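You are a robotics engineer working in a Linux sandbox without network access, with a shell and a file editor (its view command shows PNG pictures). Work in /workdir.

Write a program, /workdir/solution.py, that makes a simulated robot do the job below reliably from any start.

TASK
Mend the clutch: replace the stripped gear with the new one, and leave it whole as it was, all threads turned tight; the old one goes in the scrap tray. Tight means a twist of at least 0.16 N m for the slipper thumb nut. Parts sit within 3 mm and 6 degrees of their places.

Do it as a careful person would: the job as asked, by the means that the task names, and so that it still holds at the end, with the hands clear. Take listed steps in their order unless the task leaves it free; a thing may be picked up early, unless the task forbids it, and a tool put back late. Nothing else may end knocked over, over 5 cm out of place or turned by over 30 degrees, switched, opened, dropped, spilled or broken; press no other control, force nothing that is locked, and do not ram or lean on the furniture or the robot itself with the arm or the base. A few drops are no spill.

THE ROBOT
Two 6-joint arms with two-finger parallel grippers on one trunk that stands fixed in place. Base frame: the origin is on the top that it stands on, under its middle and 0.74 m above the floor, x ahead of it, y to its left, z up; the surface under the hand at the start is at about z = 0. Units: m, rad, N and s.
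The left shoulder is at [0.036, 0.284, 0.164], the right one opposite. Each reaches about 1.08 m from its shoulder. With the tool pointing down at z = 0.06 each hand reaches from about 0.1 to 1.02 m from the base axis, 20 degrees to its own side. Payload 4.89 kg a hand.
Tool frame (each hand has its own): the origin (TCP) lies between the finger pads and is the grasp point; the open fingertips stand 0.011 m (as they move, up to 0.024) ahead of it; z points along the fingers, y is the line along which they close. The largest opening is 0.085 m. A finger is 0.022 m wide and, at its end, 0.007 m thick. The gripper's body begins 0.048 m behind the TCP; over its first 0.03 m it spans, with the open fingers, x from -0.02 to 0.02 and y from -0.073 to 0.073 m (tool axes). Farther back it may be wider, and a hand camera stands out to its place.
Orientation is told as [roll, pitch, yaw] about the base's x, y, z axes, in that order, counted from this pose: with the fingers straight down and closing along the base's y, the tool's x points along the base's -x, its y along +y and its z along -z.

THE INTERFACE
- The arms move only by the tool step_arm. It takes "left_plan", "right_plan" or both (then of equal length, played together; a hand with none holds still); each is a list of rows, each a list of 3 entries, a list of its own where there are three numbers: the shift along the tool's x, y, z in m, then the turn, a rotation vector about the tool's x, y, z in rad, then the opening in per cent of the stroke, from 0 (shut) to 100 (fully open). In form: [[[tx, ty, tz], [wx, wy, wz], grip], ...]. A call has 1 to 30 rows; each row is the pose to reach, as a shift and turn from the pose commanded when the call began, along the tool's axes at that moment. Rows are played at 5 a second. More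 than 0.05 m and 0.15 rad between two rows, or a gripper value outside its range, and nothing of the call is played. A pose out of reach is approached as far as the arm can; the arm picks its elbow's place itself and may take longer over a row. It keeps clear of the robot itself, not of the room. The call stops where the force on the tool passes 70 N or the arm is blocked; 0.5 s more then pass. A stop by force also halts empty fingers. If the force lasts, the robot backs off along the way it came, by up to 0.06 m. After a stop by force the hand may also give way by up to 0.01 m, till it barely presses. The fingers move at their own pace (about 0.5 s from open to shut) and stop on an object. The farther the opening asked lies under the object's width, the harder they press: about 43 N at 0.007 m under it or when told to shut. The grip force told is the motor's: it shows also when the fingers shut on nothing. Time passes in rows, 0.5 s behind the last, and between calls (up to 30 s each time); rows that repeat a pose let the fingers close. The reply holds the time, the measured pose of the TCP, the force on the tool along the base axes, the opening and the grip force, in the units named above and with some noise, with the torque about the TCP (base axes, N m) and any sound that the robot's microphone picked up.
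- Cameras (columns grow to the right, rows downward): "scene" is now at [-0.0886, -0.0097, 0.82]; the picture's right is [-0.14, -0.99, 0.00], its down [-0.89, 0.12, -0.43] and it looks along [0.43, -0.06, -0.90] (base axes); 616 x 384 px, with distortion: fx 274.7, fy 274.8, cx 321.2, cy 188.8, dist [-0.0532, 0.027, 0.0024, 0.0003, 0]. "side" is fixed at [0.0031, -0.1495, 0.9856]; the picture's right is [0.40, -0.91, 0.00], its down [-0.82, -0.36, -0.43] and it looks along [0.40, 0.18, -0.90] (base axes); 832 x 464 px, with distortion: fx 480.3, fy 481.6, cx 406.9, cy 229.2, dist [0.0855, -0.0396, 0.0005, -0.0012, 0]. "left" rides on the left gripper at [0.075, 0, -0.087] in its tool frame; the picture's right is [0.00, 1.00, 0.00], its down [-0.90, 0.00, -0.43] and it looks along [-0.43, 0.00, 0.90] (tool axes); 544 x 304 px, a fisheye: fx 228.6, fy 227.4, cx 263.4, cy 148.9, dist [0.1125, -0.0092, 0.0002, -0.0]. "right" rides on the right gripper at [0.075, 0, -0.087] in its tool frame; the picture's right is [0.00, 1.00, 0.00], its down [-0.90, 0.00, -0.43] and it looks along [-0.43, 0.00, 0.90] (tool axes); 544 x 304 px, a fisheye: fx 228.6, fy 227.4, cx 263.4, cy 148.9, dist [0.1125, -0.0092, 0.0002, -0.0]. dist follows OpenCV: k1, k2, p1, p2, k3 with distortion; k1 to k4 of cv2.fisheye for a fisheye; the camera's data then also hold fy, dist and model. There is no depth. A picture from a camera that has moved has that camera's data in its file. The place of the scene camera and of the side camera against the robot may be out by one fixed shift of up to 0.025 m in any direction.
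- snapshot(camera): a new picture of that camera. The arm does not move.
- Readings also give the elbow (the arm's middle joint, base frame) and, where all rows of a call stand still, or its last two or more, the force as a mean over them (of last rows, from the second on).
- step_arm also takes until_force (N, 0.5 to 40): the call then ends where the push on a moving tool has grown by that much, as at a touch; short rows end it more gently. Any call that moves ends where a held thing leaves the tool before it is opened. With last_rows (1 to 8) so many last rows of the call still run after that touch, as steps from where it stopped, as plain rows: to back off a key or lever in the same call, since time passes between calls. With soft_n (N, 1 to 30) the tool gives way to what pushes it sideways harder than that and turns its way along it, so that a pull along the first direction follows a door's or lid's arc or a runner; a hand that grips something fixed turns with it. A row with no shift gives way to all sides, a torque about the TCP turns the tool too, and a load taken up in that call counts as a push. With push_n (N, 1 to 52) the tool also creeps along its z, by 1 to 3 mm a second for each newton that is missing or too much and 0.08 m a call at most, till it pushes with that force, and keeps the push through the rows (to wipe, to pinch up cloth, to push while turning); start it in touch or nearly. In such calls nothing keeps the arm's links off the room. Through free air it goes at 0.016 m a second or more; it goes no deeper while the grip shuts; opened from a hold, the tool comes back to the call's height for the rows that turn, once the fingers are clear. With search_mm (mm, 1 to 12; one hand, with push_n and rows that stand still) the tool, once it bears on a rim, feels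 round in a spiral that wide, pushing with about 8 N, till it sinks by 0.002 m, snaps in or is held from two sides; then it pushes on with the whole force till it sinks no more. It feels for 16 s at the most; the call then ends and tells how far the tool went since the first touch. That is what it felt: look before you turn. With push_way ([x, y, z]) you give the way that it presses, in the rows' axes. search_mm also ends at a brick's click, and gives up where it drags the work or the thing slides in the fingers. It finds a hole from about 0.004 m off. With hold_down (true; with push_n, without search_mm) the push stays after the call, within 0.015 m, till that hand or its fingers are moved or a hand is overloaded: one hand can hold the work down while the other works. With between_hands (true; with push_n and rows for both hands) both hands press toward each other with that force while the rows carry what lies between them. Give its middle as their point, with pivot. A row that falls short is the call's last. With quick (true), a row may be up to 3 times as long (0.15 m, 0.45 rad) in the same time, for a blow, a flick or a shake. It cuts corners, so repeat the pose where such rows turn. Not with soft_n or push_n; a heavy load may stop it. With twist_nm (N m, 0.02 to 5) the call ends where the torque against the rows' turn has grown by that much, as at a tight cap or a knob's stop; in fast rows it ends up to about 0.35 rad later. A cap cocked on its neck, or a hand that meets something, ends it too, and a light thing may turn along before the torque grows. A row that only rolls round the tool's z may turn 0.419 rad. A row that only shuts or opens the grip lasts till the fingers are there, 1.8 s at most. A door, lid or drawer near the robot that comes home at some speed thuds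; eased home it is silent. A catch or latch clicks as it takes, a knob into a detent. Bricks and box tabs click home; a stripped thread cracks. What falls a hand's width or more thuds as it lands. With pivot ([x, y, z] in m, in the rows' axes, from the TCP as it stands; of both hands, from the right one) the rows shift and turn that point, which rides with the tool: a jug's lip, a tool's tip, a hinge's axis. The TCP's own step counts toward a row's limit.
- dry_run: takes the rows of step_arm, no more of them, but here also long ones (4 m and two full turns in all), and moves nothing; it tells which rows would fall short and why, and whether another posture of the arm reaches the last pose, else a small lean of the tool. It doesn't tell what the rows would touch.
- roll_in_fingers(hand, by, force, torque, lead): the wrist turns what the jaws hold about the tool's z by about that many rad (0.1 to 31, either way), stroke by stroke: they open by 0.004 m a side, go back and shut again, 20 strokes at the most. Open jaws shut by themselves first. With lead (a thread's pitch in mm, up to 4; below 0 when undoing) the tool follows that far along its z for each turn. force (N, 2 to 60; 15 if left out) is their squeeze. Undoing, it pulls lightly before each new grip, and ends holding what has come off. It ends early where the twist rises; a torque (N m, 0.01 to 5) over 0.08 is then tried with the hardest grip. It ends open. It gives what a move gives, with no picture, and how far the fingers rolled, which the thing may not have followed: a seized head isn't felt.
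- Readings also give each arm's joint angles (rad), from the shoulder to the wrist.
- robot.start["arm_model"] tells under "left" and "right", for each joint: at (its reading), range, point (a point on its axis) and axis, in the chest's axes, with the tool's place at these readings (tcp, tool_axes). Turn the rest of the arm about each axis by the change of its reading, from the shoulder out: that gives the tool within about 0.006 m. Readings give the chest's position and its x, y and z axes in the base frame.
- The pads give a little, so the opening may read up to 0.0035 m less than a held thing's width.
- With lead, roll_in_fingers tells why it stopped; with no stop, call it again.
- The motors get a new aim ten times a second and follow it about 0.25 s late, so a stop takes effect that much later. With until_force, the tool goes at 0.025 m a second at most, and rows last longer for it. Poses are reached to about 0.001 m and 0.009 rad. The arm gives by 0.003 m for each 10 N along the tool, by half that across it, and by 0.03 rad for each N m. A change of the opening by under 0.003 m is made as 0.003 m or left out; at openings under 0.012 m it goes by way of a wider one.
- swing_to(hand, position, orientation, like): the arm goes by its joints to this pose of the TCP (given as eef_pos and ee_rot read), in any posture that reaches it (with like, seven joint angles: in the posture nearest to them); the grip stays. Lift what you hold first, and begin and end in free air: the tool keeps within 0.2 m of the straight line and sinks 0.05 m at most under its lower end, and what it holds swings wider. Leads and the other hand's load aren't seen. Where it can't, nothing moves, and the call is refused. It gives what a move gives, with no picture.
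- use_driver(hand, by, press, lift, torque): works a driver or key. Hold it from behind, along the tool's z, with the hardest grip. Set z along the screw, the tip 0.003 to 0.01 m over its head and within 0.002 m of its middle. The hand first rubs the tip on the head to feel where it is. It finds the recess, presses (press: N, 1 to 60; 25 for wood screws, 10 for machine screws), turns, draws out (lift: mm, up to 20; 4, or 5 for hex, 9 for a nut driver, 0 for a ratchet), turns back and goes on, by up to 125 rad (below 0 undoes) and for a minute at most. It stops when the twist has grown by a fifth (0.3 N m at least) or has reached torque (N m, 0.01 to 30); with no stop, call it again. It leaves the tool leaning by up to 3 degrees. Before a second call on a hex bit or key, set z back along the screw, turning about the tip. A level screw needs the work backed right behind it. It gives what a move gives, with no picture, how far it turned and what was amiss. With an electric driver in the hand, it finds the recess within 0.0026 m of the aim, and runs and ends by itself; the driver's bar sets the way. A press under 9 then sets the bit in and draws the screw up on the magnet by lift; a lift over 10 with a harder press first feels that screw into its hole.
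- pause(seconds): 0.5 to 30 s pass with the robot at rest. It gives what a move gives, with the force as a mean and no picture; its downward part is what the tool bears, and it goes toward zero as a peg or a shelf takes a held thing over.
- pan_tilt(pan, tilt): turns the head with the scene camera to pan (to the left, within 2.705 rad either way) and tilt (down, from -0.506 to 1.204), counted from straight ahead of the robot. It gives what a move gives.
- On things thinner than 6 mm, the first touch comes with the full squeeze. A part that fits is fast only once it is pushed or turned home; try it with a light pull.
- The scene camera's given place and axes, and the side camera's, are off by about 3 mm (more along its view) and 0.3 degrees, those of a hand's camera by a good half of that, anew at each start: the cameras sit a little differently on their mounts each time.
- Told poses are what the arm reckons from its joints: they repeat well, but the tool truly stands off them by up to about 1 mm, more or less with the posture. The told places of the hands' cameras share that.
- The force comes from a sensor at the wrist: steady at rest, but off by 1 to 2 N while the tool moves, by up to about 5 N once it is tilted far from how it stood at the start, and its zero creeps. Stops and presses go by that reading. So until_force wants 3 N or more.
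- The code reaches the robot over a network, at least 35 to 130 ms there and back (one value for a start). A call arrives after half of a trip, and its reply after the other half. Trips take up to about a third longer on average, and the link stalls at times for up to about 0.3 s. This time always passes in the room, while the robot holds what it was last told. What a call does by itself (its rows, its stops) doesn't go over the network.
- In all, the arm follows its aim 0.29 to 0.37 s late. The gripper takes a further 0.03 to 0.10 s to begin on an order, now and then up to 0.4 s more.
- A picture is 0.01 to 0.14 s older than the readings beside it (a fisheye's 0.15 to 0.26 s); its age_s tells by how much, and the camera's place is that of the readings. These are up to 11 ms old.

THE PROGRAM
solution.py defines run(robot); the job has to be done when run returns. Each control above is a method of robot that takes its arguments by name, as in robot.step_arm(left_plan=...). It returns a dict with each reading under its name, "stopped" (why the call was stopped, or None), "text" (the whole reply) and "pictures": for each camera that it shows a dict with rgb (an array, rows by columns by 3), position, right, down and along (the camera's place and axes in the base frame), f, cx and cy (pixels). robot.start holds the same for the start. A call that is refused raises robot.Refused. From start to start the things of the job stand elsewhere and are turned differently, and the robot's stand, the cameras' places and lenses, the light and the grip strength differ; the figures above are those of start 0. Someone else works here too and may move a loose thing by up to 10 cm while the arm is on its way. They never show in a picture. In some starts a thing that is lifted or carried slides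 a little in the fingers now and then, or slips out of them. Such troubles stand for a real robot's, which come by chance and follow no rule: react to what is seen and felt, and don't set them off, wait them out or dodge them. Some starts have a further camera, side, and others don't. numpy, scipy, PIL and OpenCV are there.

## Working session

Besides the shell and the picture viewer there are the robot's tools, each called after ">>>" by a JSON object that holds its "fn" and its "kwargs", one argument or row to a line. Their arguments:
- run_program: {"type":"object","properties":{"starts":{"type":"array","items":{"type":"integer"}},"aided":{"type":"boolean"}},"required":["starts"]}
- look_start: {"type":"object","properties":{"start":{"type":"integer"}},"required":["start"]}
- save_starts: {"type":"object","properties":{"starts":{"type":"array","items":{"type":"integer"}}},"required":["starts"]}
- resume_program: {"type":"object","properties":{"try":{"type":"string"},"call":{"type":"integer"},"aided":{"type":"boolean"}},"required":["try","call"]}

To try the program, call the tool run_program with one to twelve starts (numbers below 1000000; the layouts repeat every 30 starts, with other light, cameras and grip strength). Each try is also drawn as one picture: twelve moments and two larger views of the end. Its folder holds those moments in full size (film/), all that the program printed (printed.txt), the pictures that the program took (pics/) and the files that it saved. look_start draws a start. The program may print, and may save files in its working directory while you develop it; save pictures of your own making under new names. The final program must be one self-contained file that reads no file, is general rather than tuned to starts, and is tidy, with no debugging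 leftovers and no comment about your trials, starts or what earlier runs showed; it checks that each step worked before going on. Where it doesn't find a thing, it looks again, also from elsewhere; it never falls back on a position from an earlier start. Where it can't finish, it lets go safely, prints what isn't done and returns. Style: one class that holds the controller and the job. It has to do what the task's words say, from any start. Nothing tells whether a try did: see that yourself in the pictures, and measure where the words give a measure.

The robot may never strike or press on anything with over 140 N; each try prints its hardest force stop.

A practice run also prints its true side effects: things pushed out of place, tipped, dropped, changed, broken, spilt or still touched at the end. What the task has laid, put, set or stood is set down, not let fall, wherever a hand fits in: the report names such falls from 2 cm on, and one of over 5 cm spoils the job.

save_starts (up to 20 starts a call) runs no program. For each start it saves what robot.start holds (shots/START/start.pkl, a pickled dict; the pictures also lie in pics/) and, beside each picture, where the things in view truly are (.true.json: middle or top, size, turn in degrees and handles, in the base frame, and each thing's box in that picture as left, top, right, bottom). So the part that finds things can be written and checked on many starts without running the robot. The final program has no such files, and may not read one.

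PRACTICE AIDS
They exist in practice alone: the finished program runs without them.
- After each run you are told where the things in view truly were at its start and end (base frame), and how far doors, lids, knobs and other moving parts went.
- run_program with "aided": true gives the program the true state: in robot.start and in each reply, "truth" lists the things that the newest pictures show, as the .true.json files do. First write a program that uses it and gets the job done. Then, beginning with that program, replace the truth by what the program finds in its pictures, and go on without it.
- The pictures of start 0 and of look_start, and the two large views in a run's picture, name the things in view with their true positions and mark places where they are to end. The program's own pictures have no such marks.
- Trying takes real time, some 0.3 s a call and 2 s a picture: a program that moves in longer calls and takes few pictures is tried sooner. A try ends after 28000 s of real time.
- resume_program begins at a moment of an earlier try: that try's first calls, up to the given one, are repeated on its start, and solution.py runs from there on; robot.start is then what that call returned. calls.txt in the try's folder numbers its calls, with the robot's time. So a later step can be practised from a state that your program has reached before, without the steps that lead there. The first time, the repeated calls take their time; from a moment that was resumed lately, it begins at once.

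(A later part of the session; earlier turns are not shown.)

>>> {"fn": "run_program", "kwargs": {
  "starts": [2,3,4,5,6,7,8,11,12,14,15,16],
  "aided": true
}}

```text
start 2: the program ran to its end; ended at 237 s after 37 calls; force stops 0; side effects: none; picture: runs/015_start2/film.png
truly, at the start (base frame, m): new gear middle [0.261, 0.185, 0.02], turned -101.0 degrees; pressure plate middle [0.24, 0.0, 0.093], turned -90.0 degrees; slipper coil middle [0.24, 0.0, 0.107], turned -90.0 degrees; slipper thumb nut middle [0.24, 0.0, 0.121], turned -90.0 degrees; stripped gear middle [0.24, 0.0, 0.083], turned -90.0 degrees; scrap tray top [0.332, -0.17, 0.004], turned -90.0 degrees; buggy wheel middle [0.6, -0.32, 0.013], turned 90.0 degrees; leaflet middle [0.533, 0.059, 0.133], turned -92.0 degrees; scrap tray middle [0.332, -0.17, 0.012], turned -90.0 degrees; buggy wheel middle [0.615, -0.4, 0.013], turned 115.0 degrees; buggy wheel middle [0.53, -0.43, 0.013], turned 165.0 degrees; leaflet middle [0.519, 0.51, 0.133], turned -90.0 degrees; buggy wheel middle [0.59, -0.48, 0.013], turned 140.0 degrees; short green coil middle [0.323, 0.359, 0.042], turned -90.0 degrees; rod end middle [0.323, 0.305, 0.027], turned -90.0 degrees
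truly, at the end (base frame, m): new gear middle [0.261, 0.185, 0.02], turned -101.0 degrees; pressure plate middle [0.24, 0.0, 0.093], turned -90.0 degrees; slipper coil middle [0.24, 0.0, 0.107], turned -90.0 degrees; slipper thumb nut middle [0.24, 0.0, 0.127], turned -159.0 degrees; stripped gear middle [0.24, 0.0, 0.083], turned -90.0 degrees; scrap tray top [0.332, -0.17, 0.004], turned -90.0 degrees; gear board middle [0.304, 0.177, 0.011], turned -101.0 degrees; scrap tray middle [0.332, -0.17, 0.012], turned -90.0 degrees; clutch board middle [0.205, -0.205, 0.011], turned -90.0 degrees; leaflet middle [0.533, 0.059, 0.133], turned -92.0 degrees; spring cup middle [0.251, 0.305, 0.019], turned -90.0 degrees; rod end middle [0.323, 0.305, 0.027], turned -90.0 degrees; peg board middle [0.285, 0.332, 0.01], turned -90.0 degrees; short green coil middle [0.323, 0.359, 0.042], turned -90.0 degrees

start 3: the program ran to its end; ended at 601 s after 210 calls; force stops 0; side effects: none; picture: runs/015_start3/film.png
truly, at the start (base frame, m): new gear middle [0.163, 0.155, 0.02], turned -100.0 degrees; pressure plate middle [0.24, 0.0, 0.093], turned -90.0 degrees; slipper coil middle [0.24, 0.0, 0.107], turned -90.0 degrees; slipper thumb nut middle [0.24, 0.0, 0.121], turned -90.0 degrees; stripped gear middle [0.24, 0.0, 0.083], turned -90.0 degrees; scrap tray top [0.332, -0.17, 0.004], turned -90.0 degrees; buggy wheel middle [0.6, -0.32, 0.013], turned 90.0 degrees; leaflet middle [0.568, 0.002, 0.133], turned -94.0 degrees; buggy wheel middle [0.615, -0.4, 0.013], turned 115.0 degrees; scrap tray middle [0.332, -0.17, 0.012], turned -90.0 degrees; buggy wheel middle [0.53, -0.43, 0.013], turned 165.0 degrees; leaflet middle [0.519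, 0.51, 0.133], turned -90.0 degrees; buggy wheel middle [0.59, -0.48, 0.013], turned 140.0 degrees; short green coil middle [0.323, 0.359, 0.042], turned -90.0 degrees; rod end middle [0.323, 0.305, 0.027], turned -90.0 degrees; clutch board middle [0.205, -0.205, 0.011], turned -90.0 degrees
truly, at the end (base frame, m): new gear middle [0.24, 0.0, 0.083], turned -100.0 degrees; pressure plate middle [0.24, 0.0, 0.093], turned -91.0 degrees; slipper coil middle [0.24, 0.0, 0.107], turned -91.0 degrees; slipper thumb nut middle [0.24, 0.0, 0.121], turned -89.0 degrees; stripped gear middle [0.333, -0.17, 0.008], turned -90.0 degrees; scrap tray top [0.332, -0.17, 0.004], turned -90.0 degrees; gear board middle [0.206, 0.148, 0.011], turned -100.0 degrees; scrap tray middle [0.332, -0.17, 0.012], turned -90.0 degrees; clutch board middle [0.205, -0.205, 0.011], turned -90.0 degrees; leaflet middle [0.568, 0.002, 0.133], turned -94.0 degrees; spring cup middle [0.251, 0.305, 0.019], turned -90.0 degrees; rod end middle [0.323, 0.305, 0.027], turned -90.0 degrees; peg board middle [0.285, 0.332, 0.01], turned -90.0 degrees; short green coil middle [0.323, 0.359, 0.042], turned -90.0 degrees; preload collar middle [0.251, 0.359, 0.013], turned -90.0 degrees

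start 4: the program ran to its end; ended at 604 s after 203 calls; force stops 0; side effects: none; picture: runs/015_start4/film.png
truly, at the start (base frame, m): new gear middle [0.176, 0.146, 0.02], turned -91.0 degrees; pressure plate middle [0.19, -0.05, 0.093], turned -90.0 degrees; slipper thumb nut middle [0.19, -0.05, 0.121], turned -90.0 degrees; stripped gear middle [0.19, -0.05, 0.083], turned -90.0 degrees; scrap tray top [0.282, -0.22, 0.004], turned -90.0 degrees; leaflet middle [0.491, 0.005, 0.133], turned -88.0 degrees; buggy wheel middle [0.55, -0.37, 0.013], turned 90.0 degrees; buggy wheel middle [0.565, -0.45, 0.013], turned 115.0 degrees; buggy wheel middle [0.48, -0.48, 0.013], turned 165.0 degrees; buggy wheel middle [0.54, -0.53, 0.013], turned 140.0 degrees; rod end middle [0.273, 0.255, 0.027], turned -90.0 degrees
truly, at the end (base frame, m): new gear middle [0.19, -0.049, 0.083], turned -91.0 degrees; pressure plate middle [0.19, -0.05, 0.093], turned -90.0 degrees; slipper thumb nut middle [0.19, -0.05, 0.121], turned -93.0 degrees; stripped gear middle [0.282, -0.22, 0.008], turned -90.0 degrees; scrap tray top [0.282, -0.22, 0.004], turned -90.0 degrees; scrap tray middle [0.282, -0.22, 0.012], turned -90.0 degrees; gear board middle [0.22, 0.145, 0.011], turned -91.0 degrees; clutch board middle [0.155, -0.255, 0.011], turned -90.0 degrees; leaflet middle [0.491, 0.005, 0.133], turned -88.0 degrees; spring cup middle [0.201, 0.255, 0.019], turned -90.0 degrees; rod end middle [0.273, 0.255, 0.027], turned -90.0 degrees; peg board middle [0.235, 0.282, 0.01], turned -90.0 degrees; short green coil middle [0.273, 0.309, 0.042], turned -90.0 degrees; preload collar middle [0.201, 0.309, 0.013], turned -90.0 degrees

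start 5: the program ran to its end; ended at 597 s after 206 calls; force stops 0; side effects: none; picture: runs/015_start5/film.png
truly, at the start (base frame, m): new gear middle [0.198, 0.207, 0.02], turned -92.0 degrees; pressure plate middle [0.24, 0.05, 0.093], turned -90.0 degrees; slipper thumb nut middle [0.24, 0.05, 0.121], turned -90.0 degrees; stripped gear middle [0.24, 0.05, 0.083], turned -90.0 degrees; scrap tray top [0.332, -0.12, 0.004], turned -90.0 degrees; leaflet middle [0.519, 0.56, 0.133], turned -90.0 degrees; buggy wheel middle [0.6, -0.27, 0.013], turned 90.0 degrees; leaflet middle [0.542, 0.042, 0.133], turned -86.0 degrees; buggy wheel middle [0.615, -0.35, 0.013], turned 115.0 degrees; buggy wheel middle [0.53, -0.38, 0.013], turned 165.0 degrees; buggy wheel middle [0.59, -0.43, 0.013], turned 140.0 degrees; short green coil middle [0.323, 0.409, 0.042], turned -90.0 degrees; scrap tray middle [0.332, -0.12, 0.012], turned -90.0 degrees; rod end middle [0.323, 0.355, 0.027], turned -90.0 degrees
truly, at the end (base frame, m): new gear middle [0.24, 0.05, 0.083], turned -92.0 degrees; pressure plate middle [0.24, 0.05, 0.093], turned -90.0 degrees; slipper thumb nut middle [0.24, 0.05, 0.121], turned -93.0 degrees; stripped gear middle [0.332, -0.119, 0.008], turned -90.0 degrees; scrap tray top [0.332, -0.12, 0.004], turned -90.0 degrees; gear board middle [0.242, 0.206, 0.011], turned -92.0 degrees; scrap tray middle [0.332, -0.12, 0.012], turned -90.0 degrees; clutch board middle [0.205, -0.155, 0.011], turned -90.0 degrees; leaflet middle [0.542, 0.042, 0.133], turned -86.0 degrees; spring cup middle [0.251, 0.355, 0.019], turned -90.0 degrees; rod end middle [0.323, 0.355, 0.027], turned -90.0 degrees; peg board middle [0.285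, 0.382, 0.01], turned -90.0 degrees; short green coil middle [0.323, 0.409, 0.042], turned -90.0 degrees; preload collar middle [0.251, 0.409, 0.013], turned -90.0 degrees

start 6: the program ran to its end; ended at 585 s after 200 calls; force stops 0; side effects: none; picture: runs/015_start6/film.png
truly, at the start (base frame, m): new gear middle [0.095, 0.137, 0.02], turned -76.0 degrees; pressure plate middle [0.24, 0.0, 0.093], turned -90.0 degrees; slipper coil middle [0.24, 0.0, 0.107], turned -90.0 degrees; slipper thumb nut middle [0.24, 0.0, 0.121], turned -90.0 degrees; stripped gear middle [0.24, 0.0, 0.083], turned -90.0 degrees; scrap tray top [0.332, -0.17, 0.004], turned -90.0 degrees; leaflet middle [0.529, -0.059, 0.133], turned -91.0 degrees; buggy wheel middle [0.6, -0.32, 0.013], turned 90.0 degrees; buggy wheel middle [0.53, -0.43, 0.013], turned 165.0 degrees; buggy wheel middle [0.615, -0.4, 0.013], turned 115.0 degrees; scrap tray middle [0.332, -0.17, 0.012], turned -90.0 degrees; buggy wheel middle [0.59, -0.48, 0.013], turned 140.0 degrees; rod end middle [0.323, 0.305, 0.027], turned -90.0 degrees; short green coil middle [0.323, 0.359, 0.042], turned -90.0 degrees; leaflet middle [0.519, 0.51, 0.133], turned -90.0 degrees; clutch board middle [0.205, -0.205, 0.011], turned -90.0 degrees
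truly, at the end (base frame, m): new gear middle [0.24, 0.0, 0.083], turned -76.0 degrees; pressure plate middle [0.24, 0.0, 0.093], turned -90.0 degrees; slipper coil middle [0.24, 0.001, 0.107], turned -90.0 degrees; slipper thumb nut middle [0.24, 0.0, 0.121], turned -90.0 degrees; stripped gear middle [0.333, -0.17, 0.008], turned -90.0 degrees; scrap tray top [0.332, -0.17, 0.004], turned -90.0 degrees; gear board middle [0.137, 0.148, 0.011], turned -76.0 degrees; scrap tray middle [0.332, -0.17, 0.012], turned -90.0 degrees; clutch board middle [0.205, -0.205, 0.011], turned -90.0 degrees; leaflet middle [0.529, -0.059, 0.133], turned -91.0 degrees; spring cup middle [0.251, 0.305, 0.019], turned -90.0 degrees; rod end middle [0.323, 0.305, 0.027], turned -90.0 degrees; peg board middle [0.285, 0.332, 0.01], turned -90.0 degrees; short green coil middle [0.323, 0.359, 0.042], turned -90.0 degrees; preload collar middle [0.251, 0.359, 0.013], turned -90.0 degrees

start 7: the program ran to its end; ended at 594 s after 204 calls; force stops 0; side effects: none; picture: runs/015_start7/film.png
truly, at the start (base frame, m): new gear middle [0.184, 0.177, 0.02], turned -76.0 degrees; pressure plate middle [0.24, 0.0, 0.093], turned -90.0 degrees; slipper coil middle [0.24, 0.0, 0.107], turned -90.0 degrees; slipper thumb nut middle [0.24, 0.0, 0.121], turned -90.0 degrees; stripped gear middle [0.24, 0.0, 0.083], turned -90.0 degrees; scrap tray top [0.332, -0.17, 0.004], turned -90.0 degrees; leaflet middle [0.558, -0.033, 0.133], turned -96.0 degrees; buggy wheel middle [0.6, -0.32, 0.013], turned 90.0 degrees; rod end middle [0.323, 0.305, 0.027], turned -90.0 degrees; buggy wheel middle [0.615, -0.4, 0.013], turned 115.0 degrees; short green coil middle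 [0.323, 0.359, 0.042], turned -90.0 degrees; buggy wheel middle [0.53, -0.43, 0.013], turned 165.0 degrees; leaflet middle [0.519, 0.51, 0.133], turned -90.0 degrees; scrap tray middle [0.332, -0.17, 0.012], turned -90.0 degrees; buggy wheel middle [0.59, -0.48, 0.013], turned 140.0 degrees; peg board middle [0.285, 0.332, 0.01], turned -90.0 degrees
truly, at the end (base frame, m): new gear middle [0.24, 0.0, 0.083], turned -72.0 degrees; pressure plate middle [0.241, 0.0, 0.093], turned -87.0 degrees; slipper coil middle [0.24, 0.0, 0.107], turned -90.0 degrees; slipper thumb nut middle [0.24, 0.0, 0.121], turned -149.0 degrees; stripped gear middle [0.332, -0.17, 0.008], turned -90.0 degrees; scrap tray top [0.332, -0.17, 0.004], turned -90.0 degrees; gear board middle [0.227, 0.187, 0.011], turned -76.0 degrees; scrap tray middle [0.332, -0.17, 0.012], turned -90.0 degrees; clutch board middle [0.205, -0.205, 0.011], turned -90.0 degrees; leaflet middle [0.558, -0.033, 0.133], turned -96.0 degrees; spring cup middle [0.251, 0.305, 0.019], turned -90.0 degrees; rod end middle [0.323, 0.305, 0.027], turned -90.0 degrees; peg board middle [0.285, 0.332, 0.01], turned -90.0 degrees; short green coil middle [0.323, 0.359, 0.042], turned -90.0 degrees; preload collar middle [0.251, 0.359, 0.013], turned -90.0 degrees

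start 8: the program ran to its end; ended at 598 s after 200 calls; force stops 0; side effects: none; picture: runs/015_start8/film.png
truly, at the start (base frame, m): new gear middle [0.261, 0.135, 0.02], turned -119.0 degrees; pressure plate middle [0.24, -0.05, 0.093], turned -90.0 degrees; slipper coil middle [0.24, -0.05, 0.107], turned -90.0 degrees; slipper thumb nut middle [0.24, -0.05, 0.121], turned -90.0 degrees; stripped gear middle [0.24, -0.05, 0.083], turned -90.0 degrees; scrap tray top [0.332, -0.22, 0.004], turned -90.0 degrees; leaflet middle [0.512, -0.052, 0.133], turned -91.0 degrees; buggy wheel middle [0.53, -0.48, 0.013], turned 165.0 degrees; buggy wheel middle [0.6, -0.37, 0.013], turned 90.0 degrees; buggy wheel middle [0.615, -0.45, 0.013], turned 115.0 degrees; buggy wheel middle [0.59, -0.53, 0.013], turned 140.0 degrees; rod end middle [0.323, 0.255, 0.027], turned -90.0 degrees; gear board middle [0.3, 0.113, 0.011], turned -119.0 degrees; short green coil middle [0.323, 0.309, 0.042], turned -90.0 degrees; scrap tray middle [0.332, -0.22, 0.012], turned -90.0 degrees; leaflet middle [0.519, 0.46, 0.133], turned -90.0 degrees
truly, at the end (base frame, m): new gear middle [0.24, -0.05, 0.083], turned -120.0 degrees; pressure plate middle [0.24, -0.049, 0.093], turned -90.0 degrees; slipper coil middle [0.24, -0.05, 0.107], turned -90.0 degrees; slipper thumb nut middle [0.24, -0.05, 0.121], turned -94.0 degrees; stripped gear middle [0.332, -0.22, 0.008], turned -90.0 degrees; scrap tray top [0.332, -0.22, 0.004], turned -90.0 degrees; gear board middle [0.3, 0.113, 0.011], turned -119.0 degrees; scrap tray middle [0.332, -0.22, 0.012], turned -90.0 degrees; leaflet middle [0.512, -0.052, 0.133], turned -91.0 degrees; clutch board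 middle [0.205, -0.255, 0.011], turned -90.0 degrees; spring cup middle [0.251, 0.255, 0.019], turned -90.0 degrees; rod end middle [0.323, 0.255, 0.027], turned -90.0 degrees; peg board middle [0.285, 0.282, 0.01], turned -90.0 degrees; short green coil middle [0.323, 0.309, 0.042], turned -90.0 degrees; preload collar middle [0.251, 0.309, 0.013], turned -90.0 degrees

start 11: the program ran to its end; ended at 584 s after 205 calls; force stops 0; side effects: none; picture: runs/015_start11/film.png
truly, at the start (base frame, m): new gear middle [0.153, 0.121, 0.02], turned -59.0 degrees; pressure plate middle [0.24, -0.05, 0.093], turned -90.0 degrees; slipper coil middle [0.24, -0.05, 0.107], turned -90.0 degrees; slipper thumb nut middle [0.24, -0.05, 0.121], turned -90.0 degrees; stripped gear middle [0.24, -0.05, 0.083], turned -90.0 degrees; scrap tray top [0.332, -0.22, 0.004], turned -90.0 degrees; buggy wheel middle [0.615, -0.45, 0.013], turned 115.0 degrees; buggy wheel middle [0.59, -0.53, 0.013], turned 140.0 degrees; buggy wheel middle [0.53, -0.48, 0.013], turned 165.0 degrees; buggy wheel middle [0.6, -0.37, 0.013], turned 90.0 degrees; leaflet middle [0.551, -0.096, 0.133], turned -87.0 degrees; rod end middle [0.323, 0.255, 0.027], turned -90.0 degrees; short green coil middle [0.323, 0.309, 0.042], turned -90.0 degrees; leaflet middle [0.519, 0.46, 0.133], turned -90.0 degrees
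truly, at the end (base frame, m): new gear middle [0.24, -0.05, 0.083], turned -58.0 degrees; pressure plate middle [0.24, -0.05, 0.093], turned -91.0 degrees; slipper coil middle [0.24, -0.05, 0.107], turned -90.0 degrees; slipper thumb nut middle [0.24, -0.05, 0.121], turned -92.0 degrees; stripped gear middle [0.333, -0.22, 0.008], turned -90.0 degrees; scrap tray top [0.332, -0.22, 0.004], turned -90.0 degrees; scrap tray middle [0.332, -0.22, 0.012], turned -90.0 degrees; gear board middle [0.19, 0.144, 0.011], turned -59.0 degrees; clutch board middle [0.205, -0.255, 0.011], turned -90.0 degrees; leaflet middle [0.551, -0.096, 0.133], turned -87.0 degrees; spring cup middle [0.251, 0.255, 0.019], turned -90.0 degrees; rod end middle [0.323, 0.255, 0.027], turned -90.0 degrees; peg board middle [0.285, 0.282, 0.01], turned -90.0 degrees; short green coil middle [0.323, 0.309, 0.042], turned -90.0 degrees; preload collar middle [0.251, 0.309, 0.013], turned -90.0 degrees

start 12: the program ran to its end; ended at 595 s after 201 calls; force stops 0; side effects: none; picture: runs/015_start12/film.png
truly, at the start (base frame, m): new gear middle [0.315, 0.129, 0.02], turned -91.0 degrees; pressure plate middle [0.24, 0.0, 0.093], turned -90.0 degrees; slipper coil middle [0.24, 0.0, 0.107], turned -90.0 degrees; slipper thumb nut middle [0.24, 0.0, 0.121], turned -90.0 degrees; stripped gear middle [0.24, 0.0, 0.083], turned -90.0 degrees; scrap tray top [0.332, -0.17, 0.004], turned -90.0 degrees; leaflet middle [0.569, 0.02, 0.133], turned -91.0 degrees; buggy wheel middle [0.6, -0.32, 0.013], turned 90.0 degrees; buggy wheel middle [0.615, -0.4, 0.013], turned 115.0 degrees; buggy wheel middle [0.53, -0.43, 0.013], turned 165.0 degrees; buggy wheel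 middle [0.59, -0.48, 0.013], turned 140.0 degrees; gear board middle [0.359, 0.129, 0.011], turned -91.0 degrees; rod end middle [0.323, 0.305, 0.027], turned -90.0 degrees; short green coil middle [0.323, 0.359, 0.042], turned -90.0 degrees; leaflet middle [0.519, 0.51, 0.133], turned -90.0 degrees
truly, at the end (base frame, m): new gear middle [0.24, 0.0, 0.083], turned -89.0 degrees; pressure plate middle [0.24, 0.0, 0.093], turned -91.0 degrees; slipper coil middle [0.24, 0.0, 0.107], turned -91.0 degrees; slipper thumb nut middle [0.24, 0.0, 0.121], turned -93.0 degrees; stripped gear middle [0.332, -0.169, 0.008], turned -90.0 degrees; scrap tray top [0.332, -0.17, 0.004], turned -90.0 degrees; gear board middle [0.359, 0.129, 0.011], turned -91.0 degrees; scrap tray middle [0.332, -0.17, 0.012], turned -90.0 degrees; clutch board middle [0.205, -0.205, 0.011], turned -90.0 degrees; leaflet middle [0.569, 0.02, 0.133], turned -91.0 degrees; spring cup middle [0.251, 0.305, 0.019], turned -90.0 degrees; rod end middle [0.323, 0.305, 0.027], turned -90.0 degrees; peg board middle [0.285, 0.332, 0.01], turned -90.0 degrees; short green coil middle [0.323, 0.359, 0.042], turned -90.0 degrees; preload collar middle [0.251, 0.359, 0.013], turned -90.0 degrees

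start 14: the program ran to its end; ended at 593 s after 201 calls; force stops 0; side effects: none; picture: runs/015_start14/film.png
truly, at the start (base frame, m): new gear middle [0.299, 0.164, 0.02], turned -116.0 degrees; pressure plate middle [0.24, 0.05, 0.093], turned -90.0 degrees; slipper coil middle [0.24, 0.05, 0.107], turned -90.0 degrees; slipper thumb nut middle [0.24, 0.05, 0.121], turned -90.0 degrees; stripped gear middle [0.24, 0.05, 0.083], turned -90.0 degrees; scrap tray top [0.332, -0.12, 0.004], turned -90.0 degrees; leaflet middle [0.519, 0.56, 0.133], turned -90.0 degrees; leaflet middle [0.555, 0.044, 0.133], turned -90.0 degrees; buggy wheel middle [0.6, -0.27, 0.013], turned 90.0 degrees; buggy wheel middle [0.615, -0.35, 0.013], turned 115.0 degrees; scrap tray middle [0.332, -0.12, 0.012], turned -90.0 degrees; buggy wheel middle [0.53, -0.38, 0.013], turned 165.0 degrees; short green coil middle [0.323, 0.409, 0.042], turned -90.0 degrees; rod end middle [0.323, 0.355, 0.027], turned -90.0 degrees; buggy wheel middle [0.59, -0.43, 0.013], turned 140.0 degrees
truly, at the end (base frame, m): new gear middle [0.24, 0.05, 0.083], turned -116.0 degrees; pressure plate middle [0.24, 0.05, 0.093], turned -90.0 degrees; slipper coil middle [0.241, 0.05, 0.107], turned -106.0 degrees; slipper thumb nut middle [0.24, 0.05, 0.121], turned -91.0 degrees; stripped gear middle [0.332, -0.12, 0.008], turned -90.0 degrees; scrap tray top [0.332, -0.12, 0.004], turned -90.0 degrees; gear board middle [0.337, 0.146, 0.011], turned -116.0 degrees; scrap tray middle [0.332, -0.12, 0.012], turned -90.0 degrees; clutch board middle [0.205, -0.155, 0.011], turned -90.0 degrees; leaflet middle [0.555, 0.044, 0.133], turned -90.0 degrees; spring cup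 middle [0.251, 0.355, 0.019], turned -90.0 degrees; rod end middle [0.323, 0.355, 0.027], turned -90.0 degrees; peg board middle [0.285, 0.382, 0.01], turned -90.0 degrees; short green coil middle [0.323, 0.409, 0.042], turned -90.0 degrees; preload collar middle [0.251, 0.409, 0.013], turned -90.0 degrees

start 15: the program ran to its end; ended at 593 s after 199 calls; force stops 0; side effects: none; picture: runs/015_start15/film.png
truly, at the start (base frame, m): new gear middle [0.073, 0.151, 0.02], turned -56.0 degrees; pressure plate middle [0.19, 0.0, 0.093], turned -90.0 degrees; slipper coil middle [0.19, 0.0, 0.107], turned -90.0 degrees; slipper thumb nut middle [0.19, 0.0, 0.121], turned -90.0 degrees; stripped gear middle [0.19, 0.0, 0.083], turned -90.0 degrees; scrap tray top [0.282, -0.17, 0.004], turned -90.0 degrees; buggy wheel middle [0.55, -0.32, 0.013], turned 90.0 degrees; leaflet middle [0.487, -0.017, 0.133], turned -87.0 degrees; buggy wheel middle [0.565, -0.4, 0.013], turned 115.0 degrees; buggy wheel middle [0.48, -0.43, 0.013], turned 165.0 degrees; buggy wheel middle [0.54, -0.48, 0.013], turned 140.0 degrees
truly, at the end (base frame, m): new gear middle [0.19, 0.0, 0.083], turned -57.0 degrees; pressure plate middle [0.19, 0.0, 0.093], turned -90.0 degrees; slipper coil middle [0.19, 0.0, 0.107], turned -90.0 degrees; slipper thumb nut middle [0.19, 0.0, 0.121], turned -94.0 degrees; stripped gear middle [0.282, -0.169, 0.008], turned -90.0 degrees; scrap tray top [0.282, -0.17, 0.004], turned -90.0 degrees; scrap tray middle [0.282, -0.17, 0.012], turned -90.0 degrees; gear board middle [0.11, 0.176, 0.011], turned -56.0 degrees; clutch board middle [0.155, -0.205, 0.011], turned -90.0 degrees; leaflet middle [0.487,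 -0.017, 0.133], turned -87.0 degrees; spring cup middle [0.201, 0.305, 0.019], turned -90.0 degrees; rod end middle [0.273, 0.305, 0.027], turned -90.0 degrees; peg board middle [0.235, 0.332, 0.01], turned -90.0 degrees; short green coil middle [0.273, 0.359, 0.042], turned -90.0 degrees; preload collar middle [0.201, 0.359, 0.013], turned -90.0 degrees

start 16: the program ran to its end; ended at 601 s after 214 calls; force stops 0; side effects: none; picture: runs/015_start16/film.png
truly, at the start (base frame, m): new gear middle [0.174, 0.255, 0.02], turned -99.0 degrees; pressure plate middle [0.19, 0.05, 0.093], turned -90.0 degrees; slipper coil middle [0.19, 0.05, 0.107], turned -90.0 degrees; slipper thumb nut middle [0.19, 0.05, 0.121], turned -90.0 degrees; stripped gear middle [0.19, 0.05, 0.083], turned -90.0 degrees; scrap tray top [0.282, -0.12, 0.004], turned -90.0 degrees; leaflet middle [0.468, 0.56, 0.133], turned -90.0 degrees; leaflet middle [0.522, 0.035, 0.133], turned -91.0 degrees; short green coil middle [0.273, 0.409, 0.042], turned -90.0 degrees; rod end middle [0.273, 0.355, 0.027], turned -90.0 degrees; peg board middle [0.235, 0.382, 0.01], turned -90.0 degrees; preload collar middle [0.201, 0.409, 0.013], turned -90.0 degrees; spring cup middle [0.201, 0.355, 0.019], turned -90.0 degrees
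truly, at the end (base frame, m): new gear middle [0.19, 0.05, 0.083], turned -99.0 degrees; pressure plate middle [0.19, 0.05, 0.093], turned -90.0 degrees; slipper coil middle [0.19, 0.05, 0.107], turned -105.0 degrees; slipper thumb nut middle [0.19, 0.05, 0.121], turned -87.0 degrees; stripped gear middle [0.283, -0.119, 0.008], turned -90.0 degrees; scrap tray top [0.282, -0.12, 0.004], turned -90.0 degrees; scrap tray middle [0.282, -0.12, 0.012], turned -90.0 degrees; gear board middle [0.218, 0.248, 0.011], turned -99.0 degrees; clutch board middle [0.155, -0.155, 0.011], turned -90.0 degrees; leaflet middle [0.522, 0.035, 0.133], turned -91.0 degrees; spring cup middle [0.201, 0.355, 0.019], turned -90.0 degrees; rod end middle [0.273, 0.355, 0.027], turned -90.0 degrees; peg board middle [0.235, 0.382, 0.01], turned -90.0 degrees; short green coil middle [0.273, 0.409, 0.042], turned -90.0 degrees; preload collar middle [0.201, 0.409, 0.013], turned -90.0 degrees
```

```bash
cd /workdir; for R in runs/015*; do echo == $R; cat $R/log.txt | tr -s ' ' | cut -c1-230 | grep -v "^END\| put \| enter \|come off\|rose to the"; done
```

```text
== runs/015_start11
 33 INHAND slipper thumb nut [-0.1 -0.3 19. 2. ] t 232.9
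 151 MOVED pressure plate [0.24, -0.05, 0.113] -90.0 -> [0.24, -0.05, 0.093] -91.0 0 t 376.3 hand [0.2406, -0.0495, 0.1356]
 201 INHAND slipper thumb nut [ 0.1 -0. 16.7 0. ] t 580.6
== runs/015_start12
 128 MOVED new gear [0.24, 0.001, 0.127] -91.0 -> [0.24, 0.0, 0.083] -89.0 0 t 352.9 hand [0.2403, 0.0003, 0.1443]
== runs/015_start14
 116 MOVED gear board [0.339, 0.145, 0.011] -116.0 -> [0.337, 0.146, 0.011] -116.0 0 t 336.1 hand [0.2983, 0.1645, 0.0374]
 151 MOVED pressure plate [0.239, 0.05, 0.113] -90.0 -> [0.24, 0.05, 0.093] -90.0 0 t 383.0 hand [0.24, 0.051, 0.1356]
 192 INHAND slipper thumb nut [-0.2 1.3 19.6 0. ] t 431.7
 195 INHAND slipper thumb nut [ 1. -0.6 19. 0. ] t 499.1
 197 INHAND slipper thumb nut [ 0.7 -0.1 16.7 0. ] t 589.0
== runs/015_start15
 126 MOVED new gear [0.19, 0.0, 0.113] -56.0 -> [0.19, 0.0, 0.083] -57.0 0 t 351.6 hand [0.1901, 0.0005, 0.1311]
 195 INHAND slipper thumb nut [ 0.1 0.1 16.8 0. ] t 589.0
== runs/015_start16
 161 MOVED slipper coil [0.295, 0.021, 0.008] -65.0 -> [0.334, -0.004, 0.008] -67.0 0 t 390.0 hand [0.2952, 0.0215, 0.0669]
 162 MOVED slipper coil [0.334, -0.004, 0.008] -67.0 -> [0.344, -0.01, 0.008] -69.0 0 t 390.0 hand [0.2952, 0.0215, 0.0669]
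 163 MOVED slipper coil [0.344, -0.01, 0.008] -69.0 -> [0.366, -0.025, 0.008] -68.0 0 t 391.8 hand [0.2952, 0.0215, 0.0671]
 210 INHAND slipper thumb nut [ 0.6 0.2 17. 0. ] t 597.1
== runs/015_start2
LOST not off 0.038 [0.2399, -0.0002, 0.1459]
== runs/015_start3
 38 INHAND slipper thumb nut [ 0.4 0.4 21. 0. ] t 234.8
 134 MOVED pressure plate [0.34, 0.016, 0.006] -65.0 -> [0.421, 0.012, 0.006] -65.0 0 t 357.0 hand [0.3401, 0.0157, 0.069]
 135 MOVED pressure plate [0.421, 0.012, 0.006] -65.0 -> [0.425, 0.012, 0.006] -66.0 0 t 357.0 hand [0.3401, 0.0157, 0.069]
 206 INHAND slipper thumb nut [ 0.1 -0.1 17.2 0. ] t 597.0
== runs/015_start4
 199 INHAND slipper thumb nut [-0.1 -0. 16.4 0. ] t 600.6
== runs/015_start5
 38 INHAND slipper thumb nut [ 0.8 -0.5 19.1 2. ] t 235.6
 155 MOVED slipper coil [0.345, 0.02, 0.008] -65.0 -> [0.386, -0.026, 0.008] -67.0 0 t 383.2 hand [0.3444, 0.0197, 0.0665]
 157 MOVED slipper coil [0.387, -0.027, 0.008] -67.0 -> [0.399, -0.041, 0.008] -67.0 0 t 384.9 hand [0.3444, 0.0197, 0.0667]
 201 INHAND slipper thumb nut [ 0. 0.3 16.9 0. ] t 565.8
== runs/015_start6
 32 INHAND slipper thumb nut [ 0.4 -0.7 19.8 2. ] t 230.7
 123 step_arm ['the right tool went since the first touch: [-0.0001, -0.0002, -0.0435]', 'stopped in row 3 (right hand): it sank and bears again, or is held from two sides; the commanded pose is now the measured one']
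123 search [ 2.401e-01 -1.000e-04 1.005e-01] [0.24 0. 0.083]
 196 INHAND slipper thumb nut [-0.1 0.6 16.9 0. ] t 581.4
== runs/015_start7
 32 INHAND slipper thumb nut [ 0.2 -0. 19.3 2. ] t 228.8
 149 INHAND pressure plate [-1.5 -0.7 21.5 0. ] t 370.3
 197 step_arm ['the right tool went since the first touch: [0.0, -0.0007, 0.0001]', 'stopped in row 3 (right hand): it sank and bears again, or is held from two sides; the commanded pose is now the measured one']
197 search [ 2.402e-01 -1.000e-04 1.460e-01] [0.24 0. 0.127]
== runs/015_start8
 190 INHAND slipper thumb nut [-0.4 0.3 16.6 0. ] t 434.1
```

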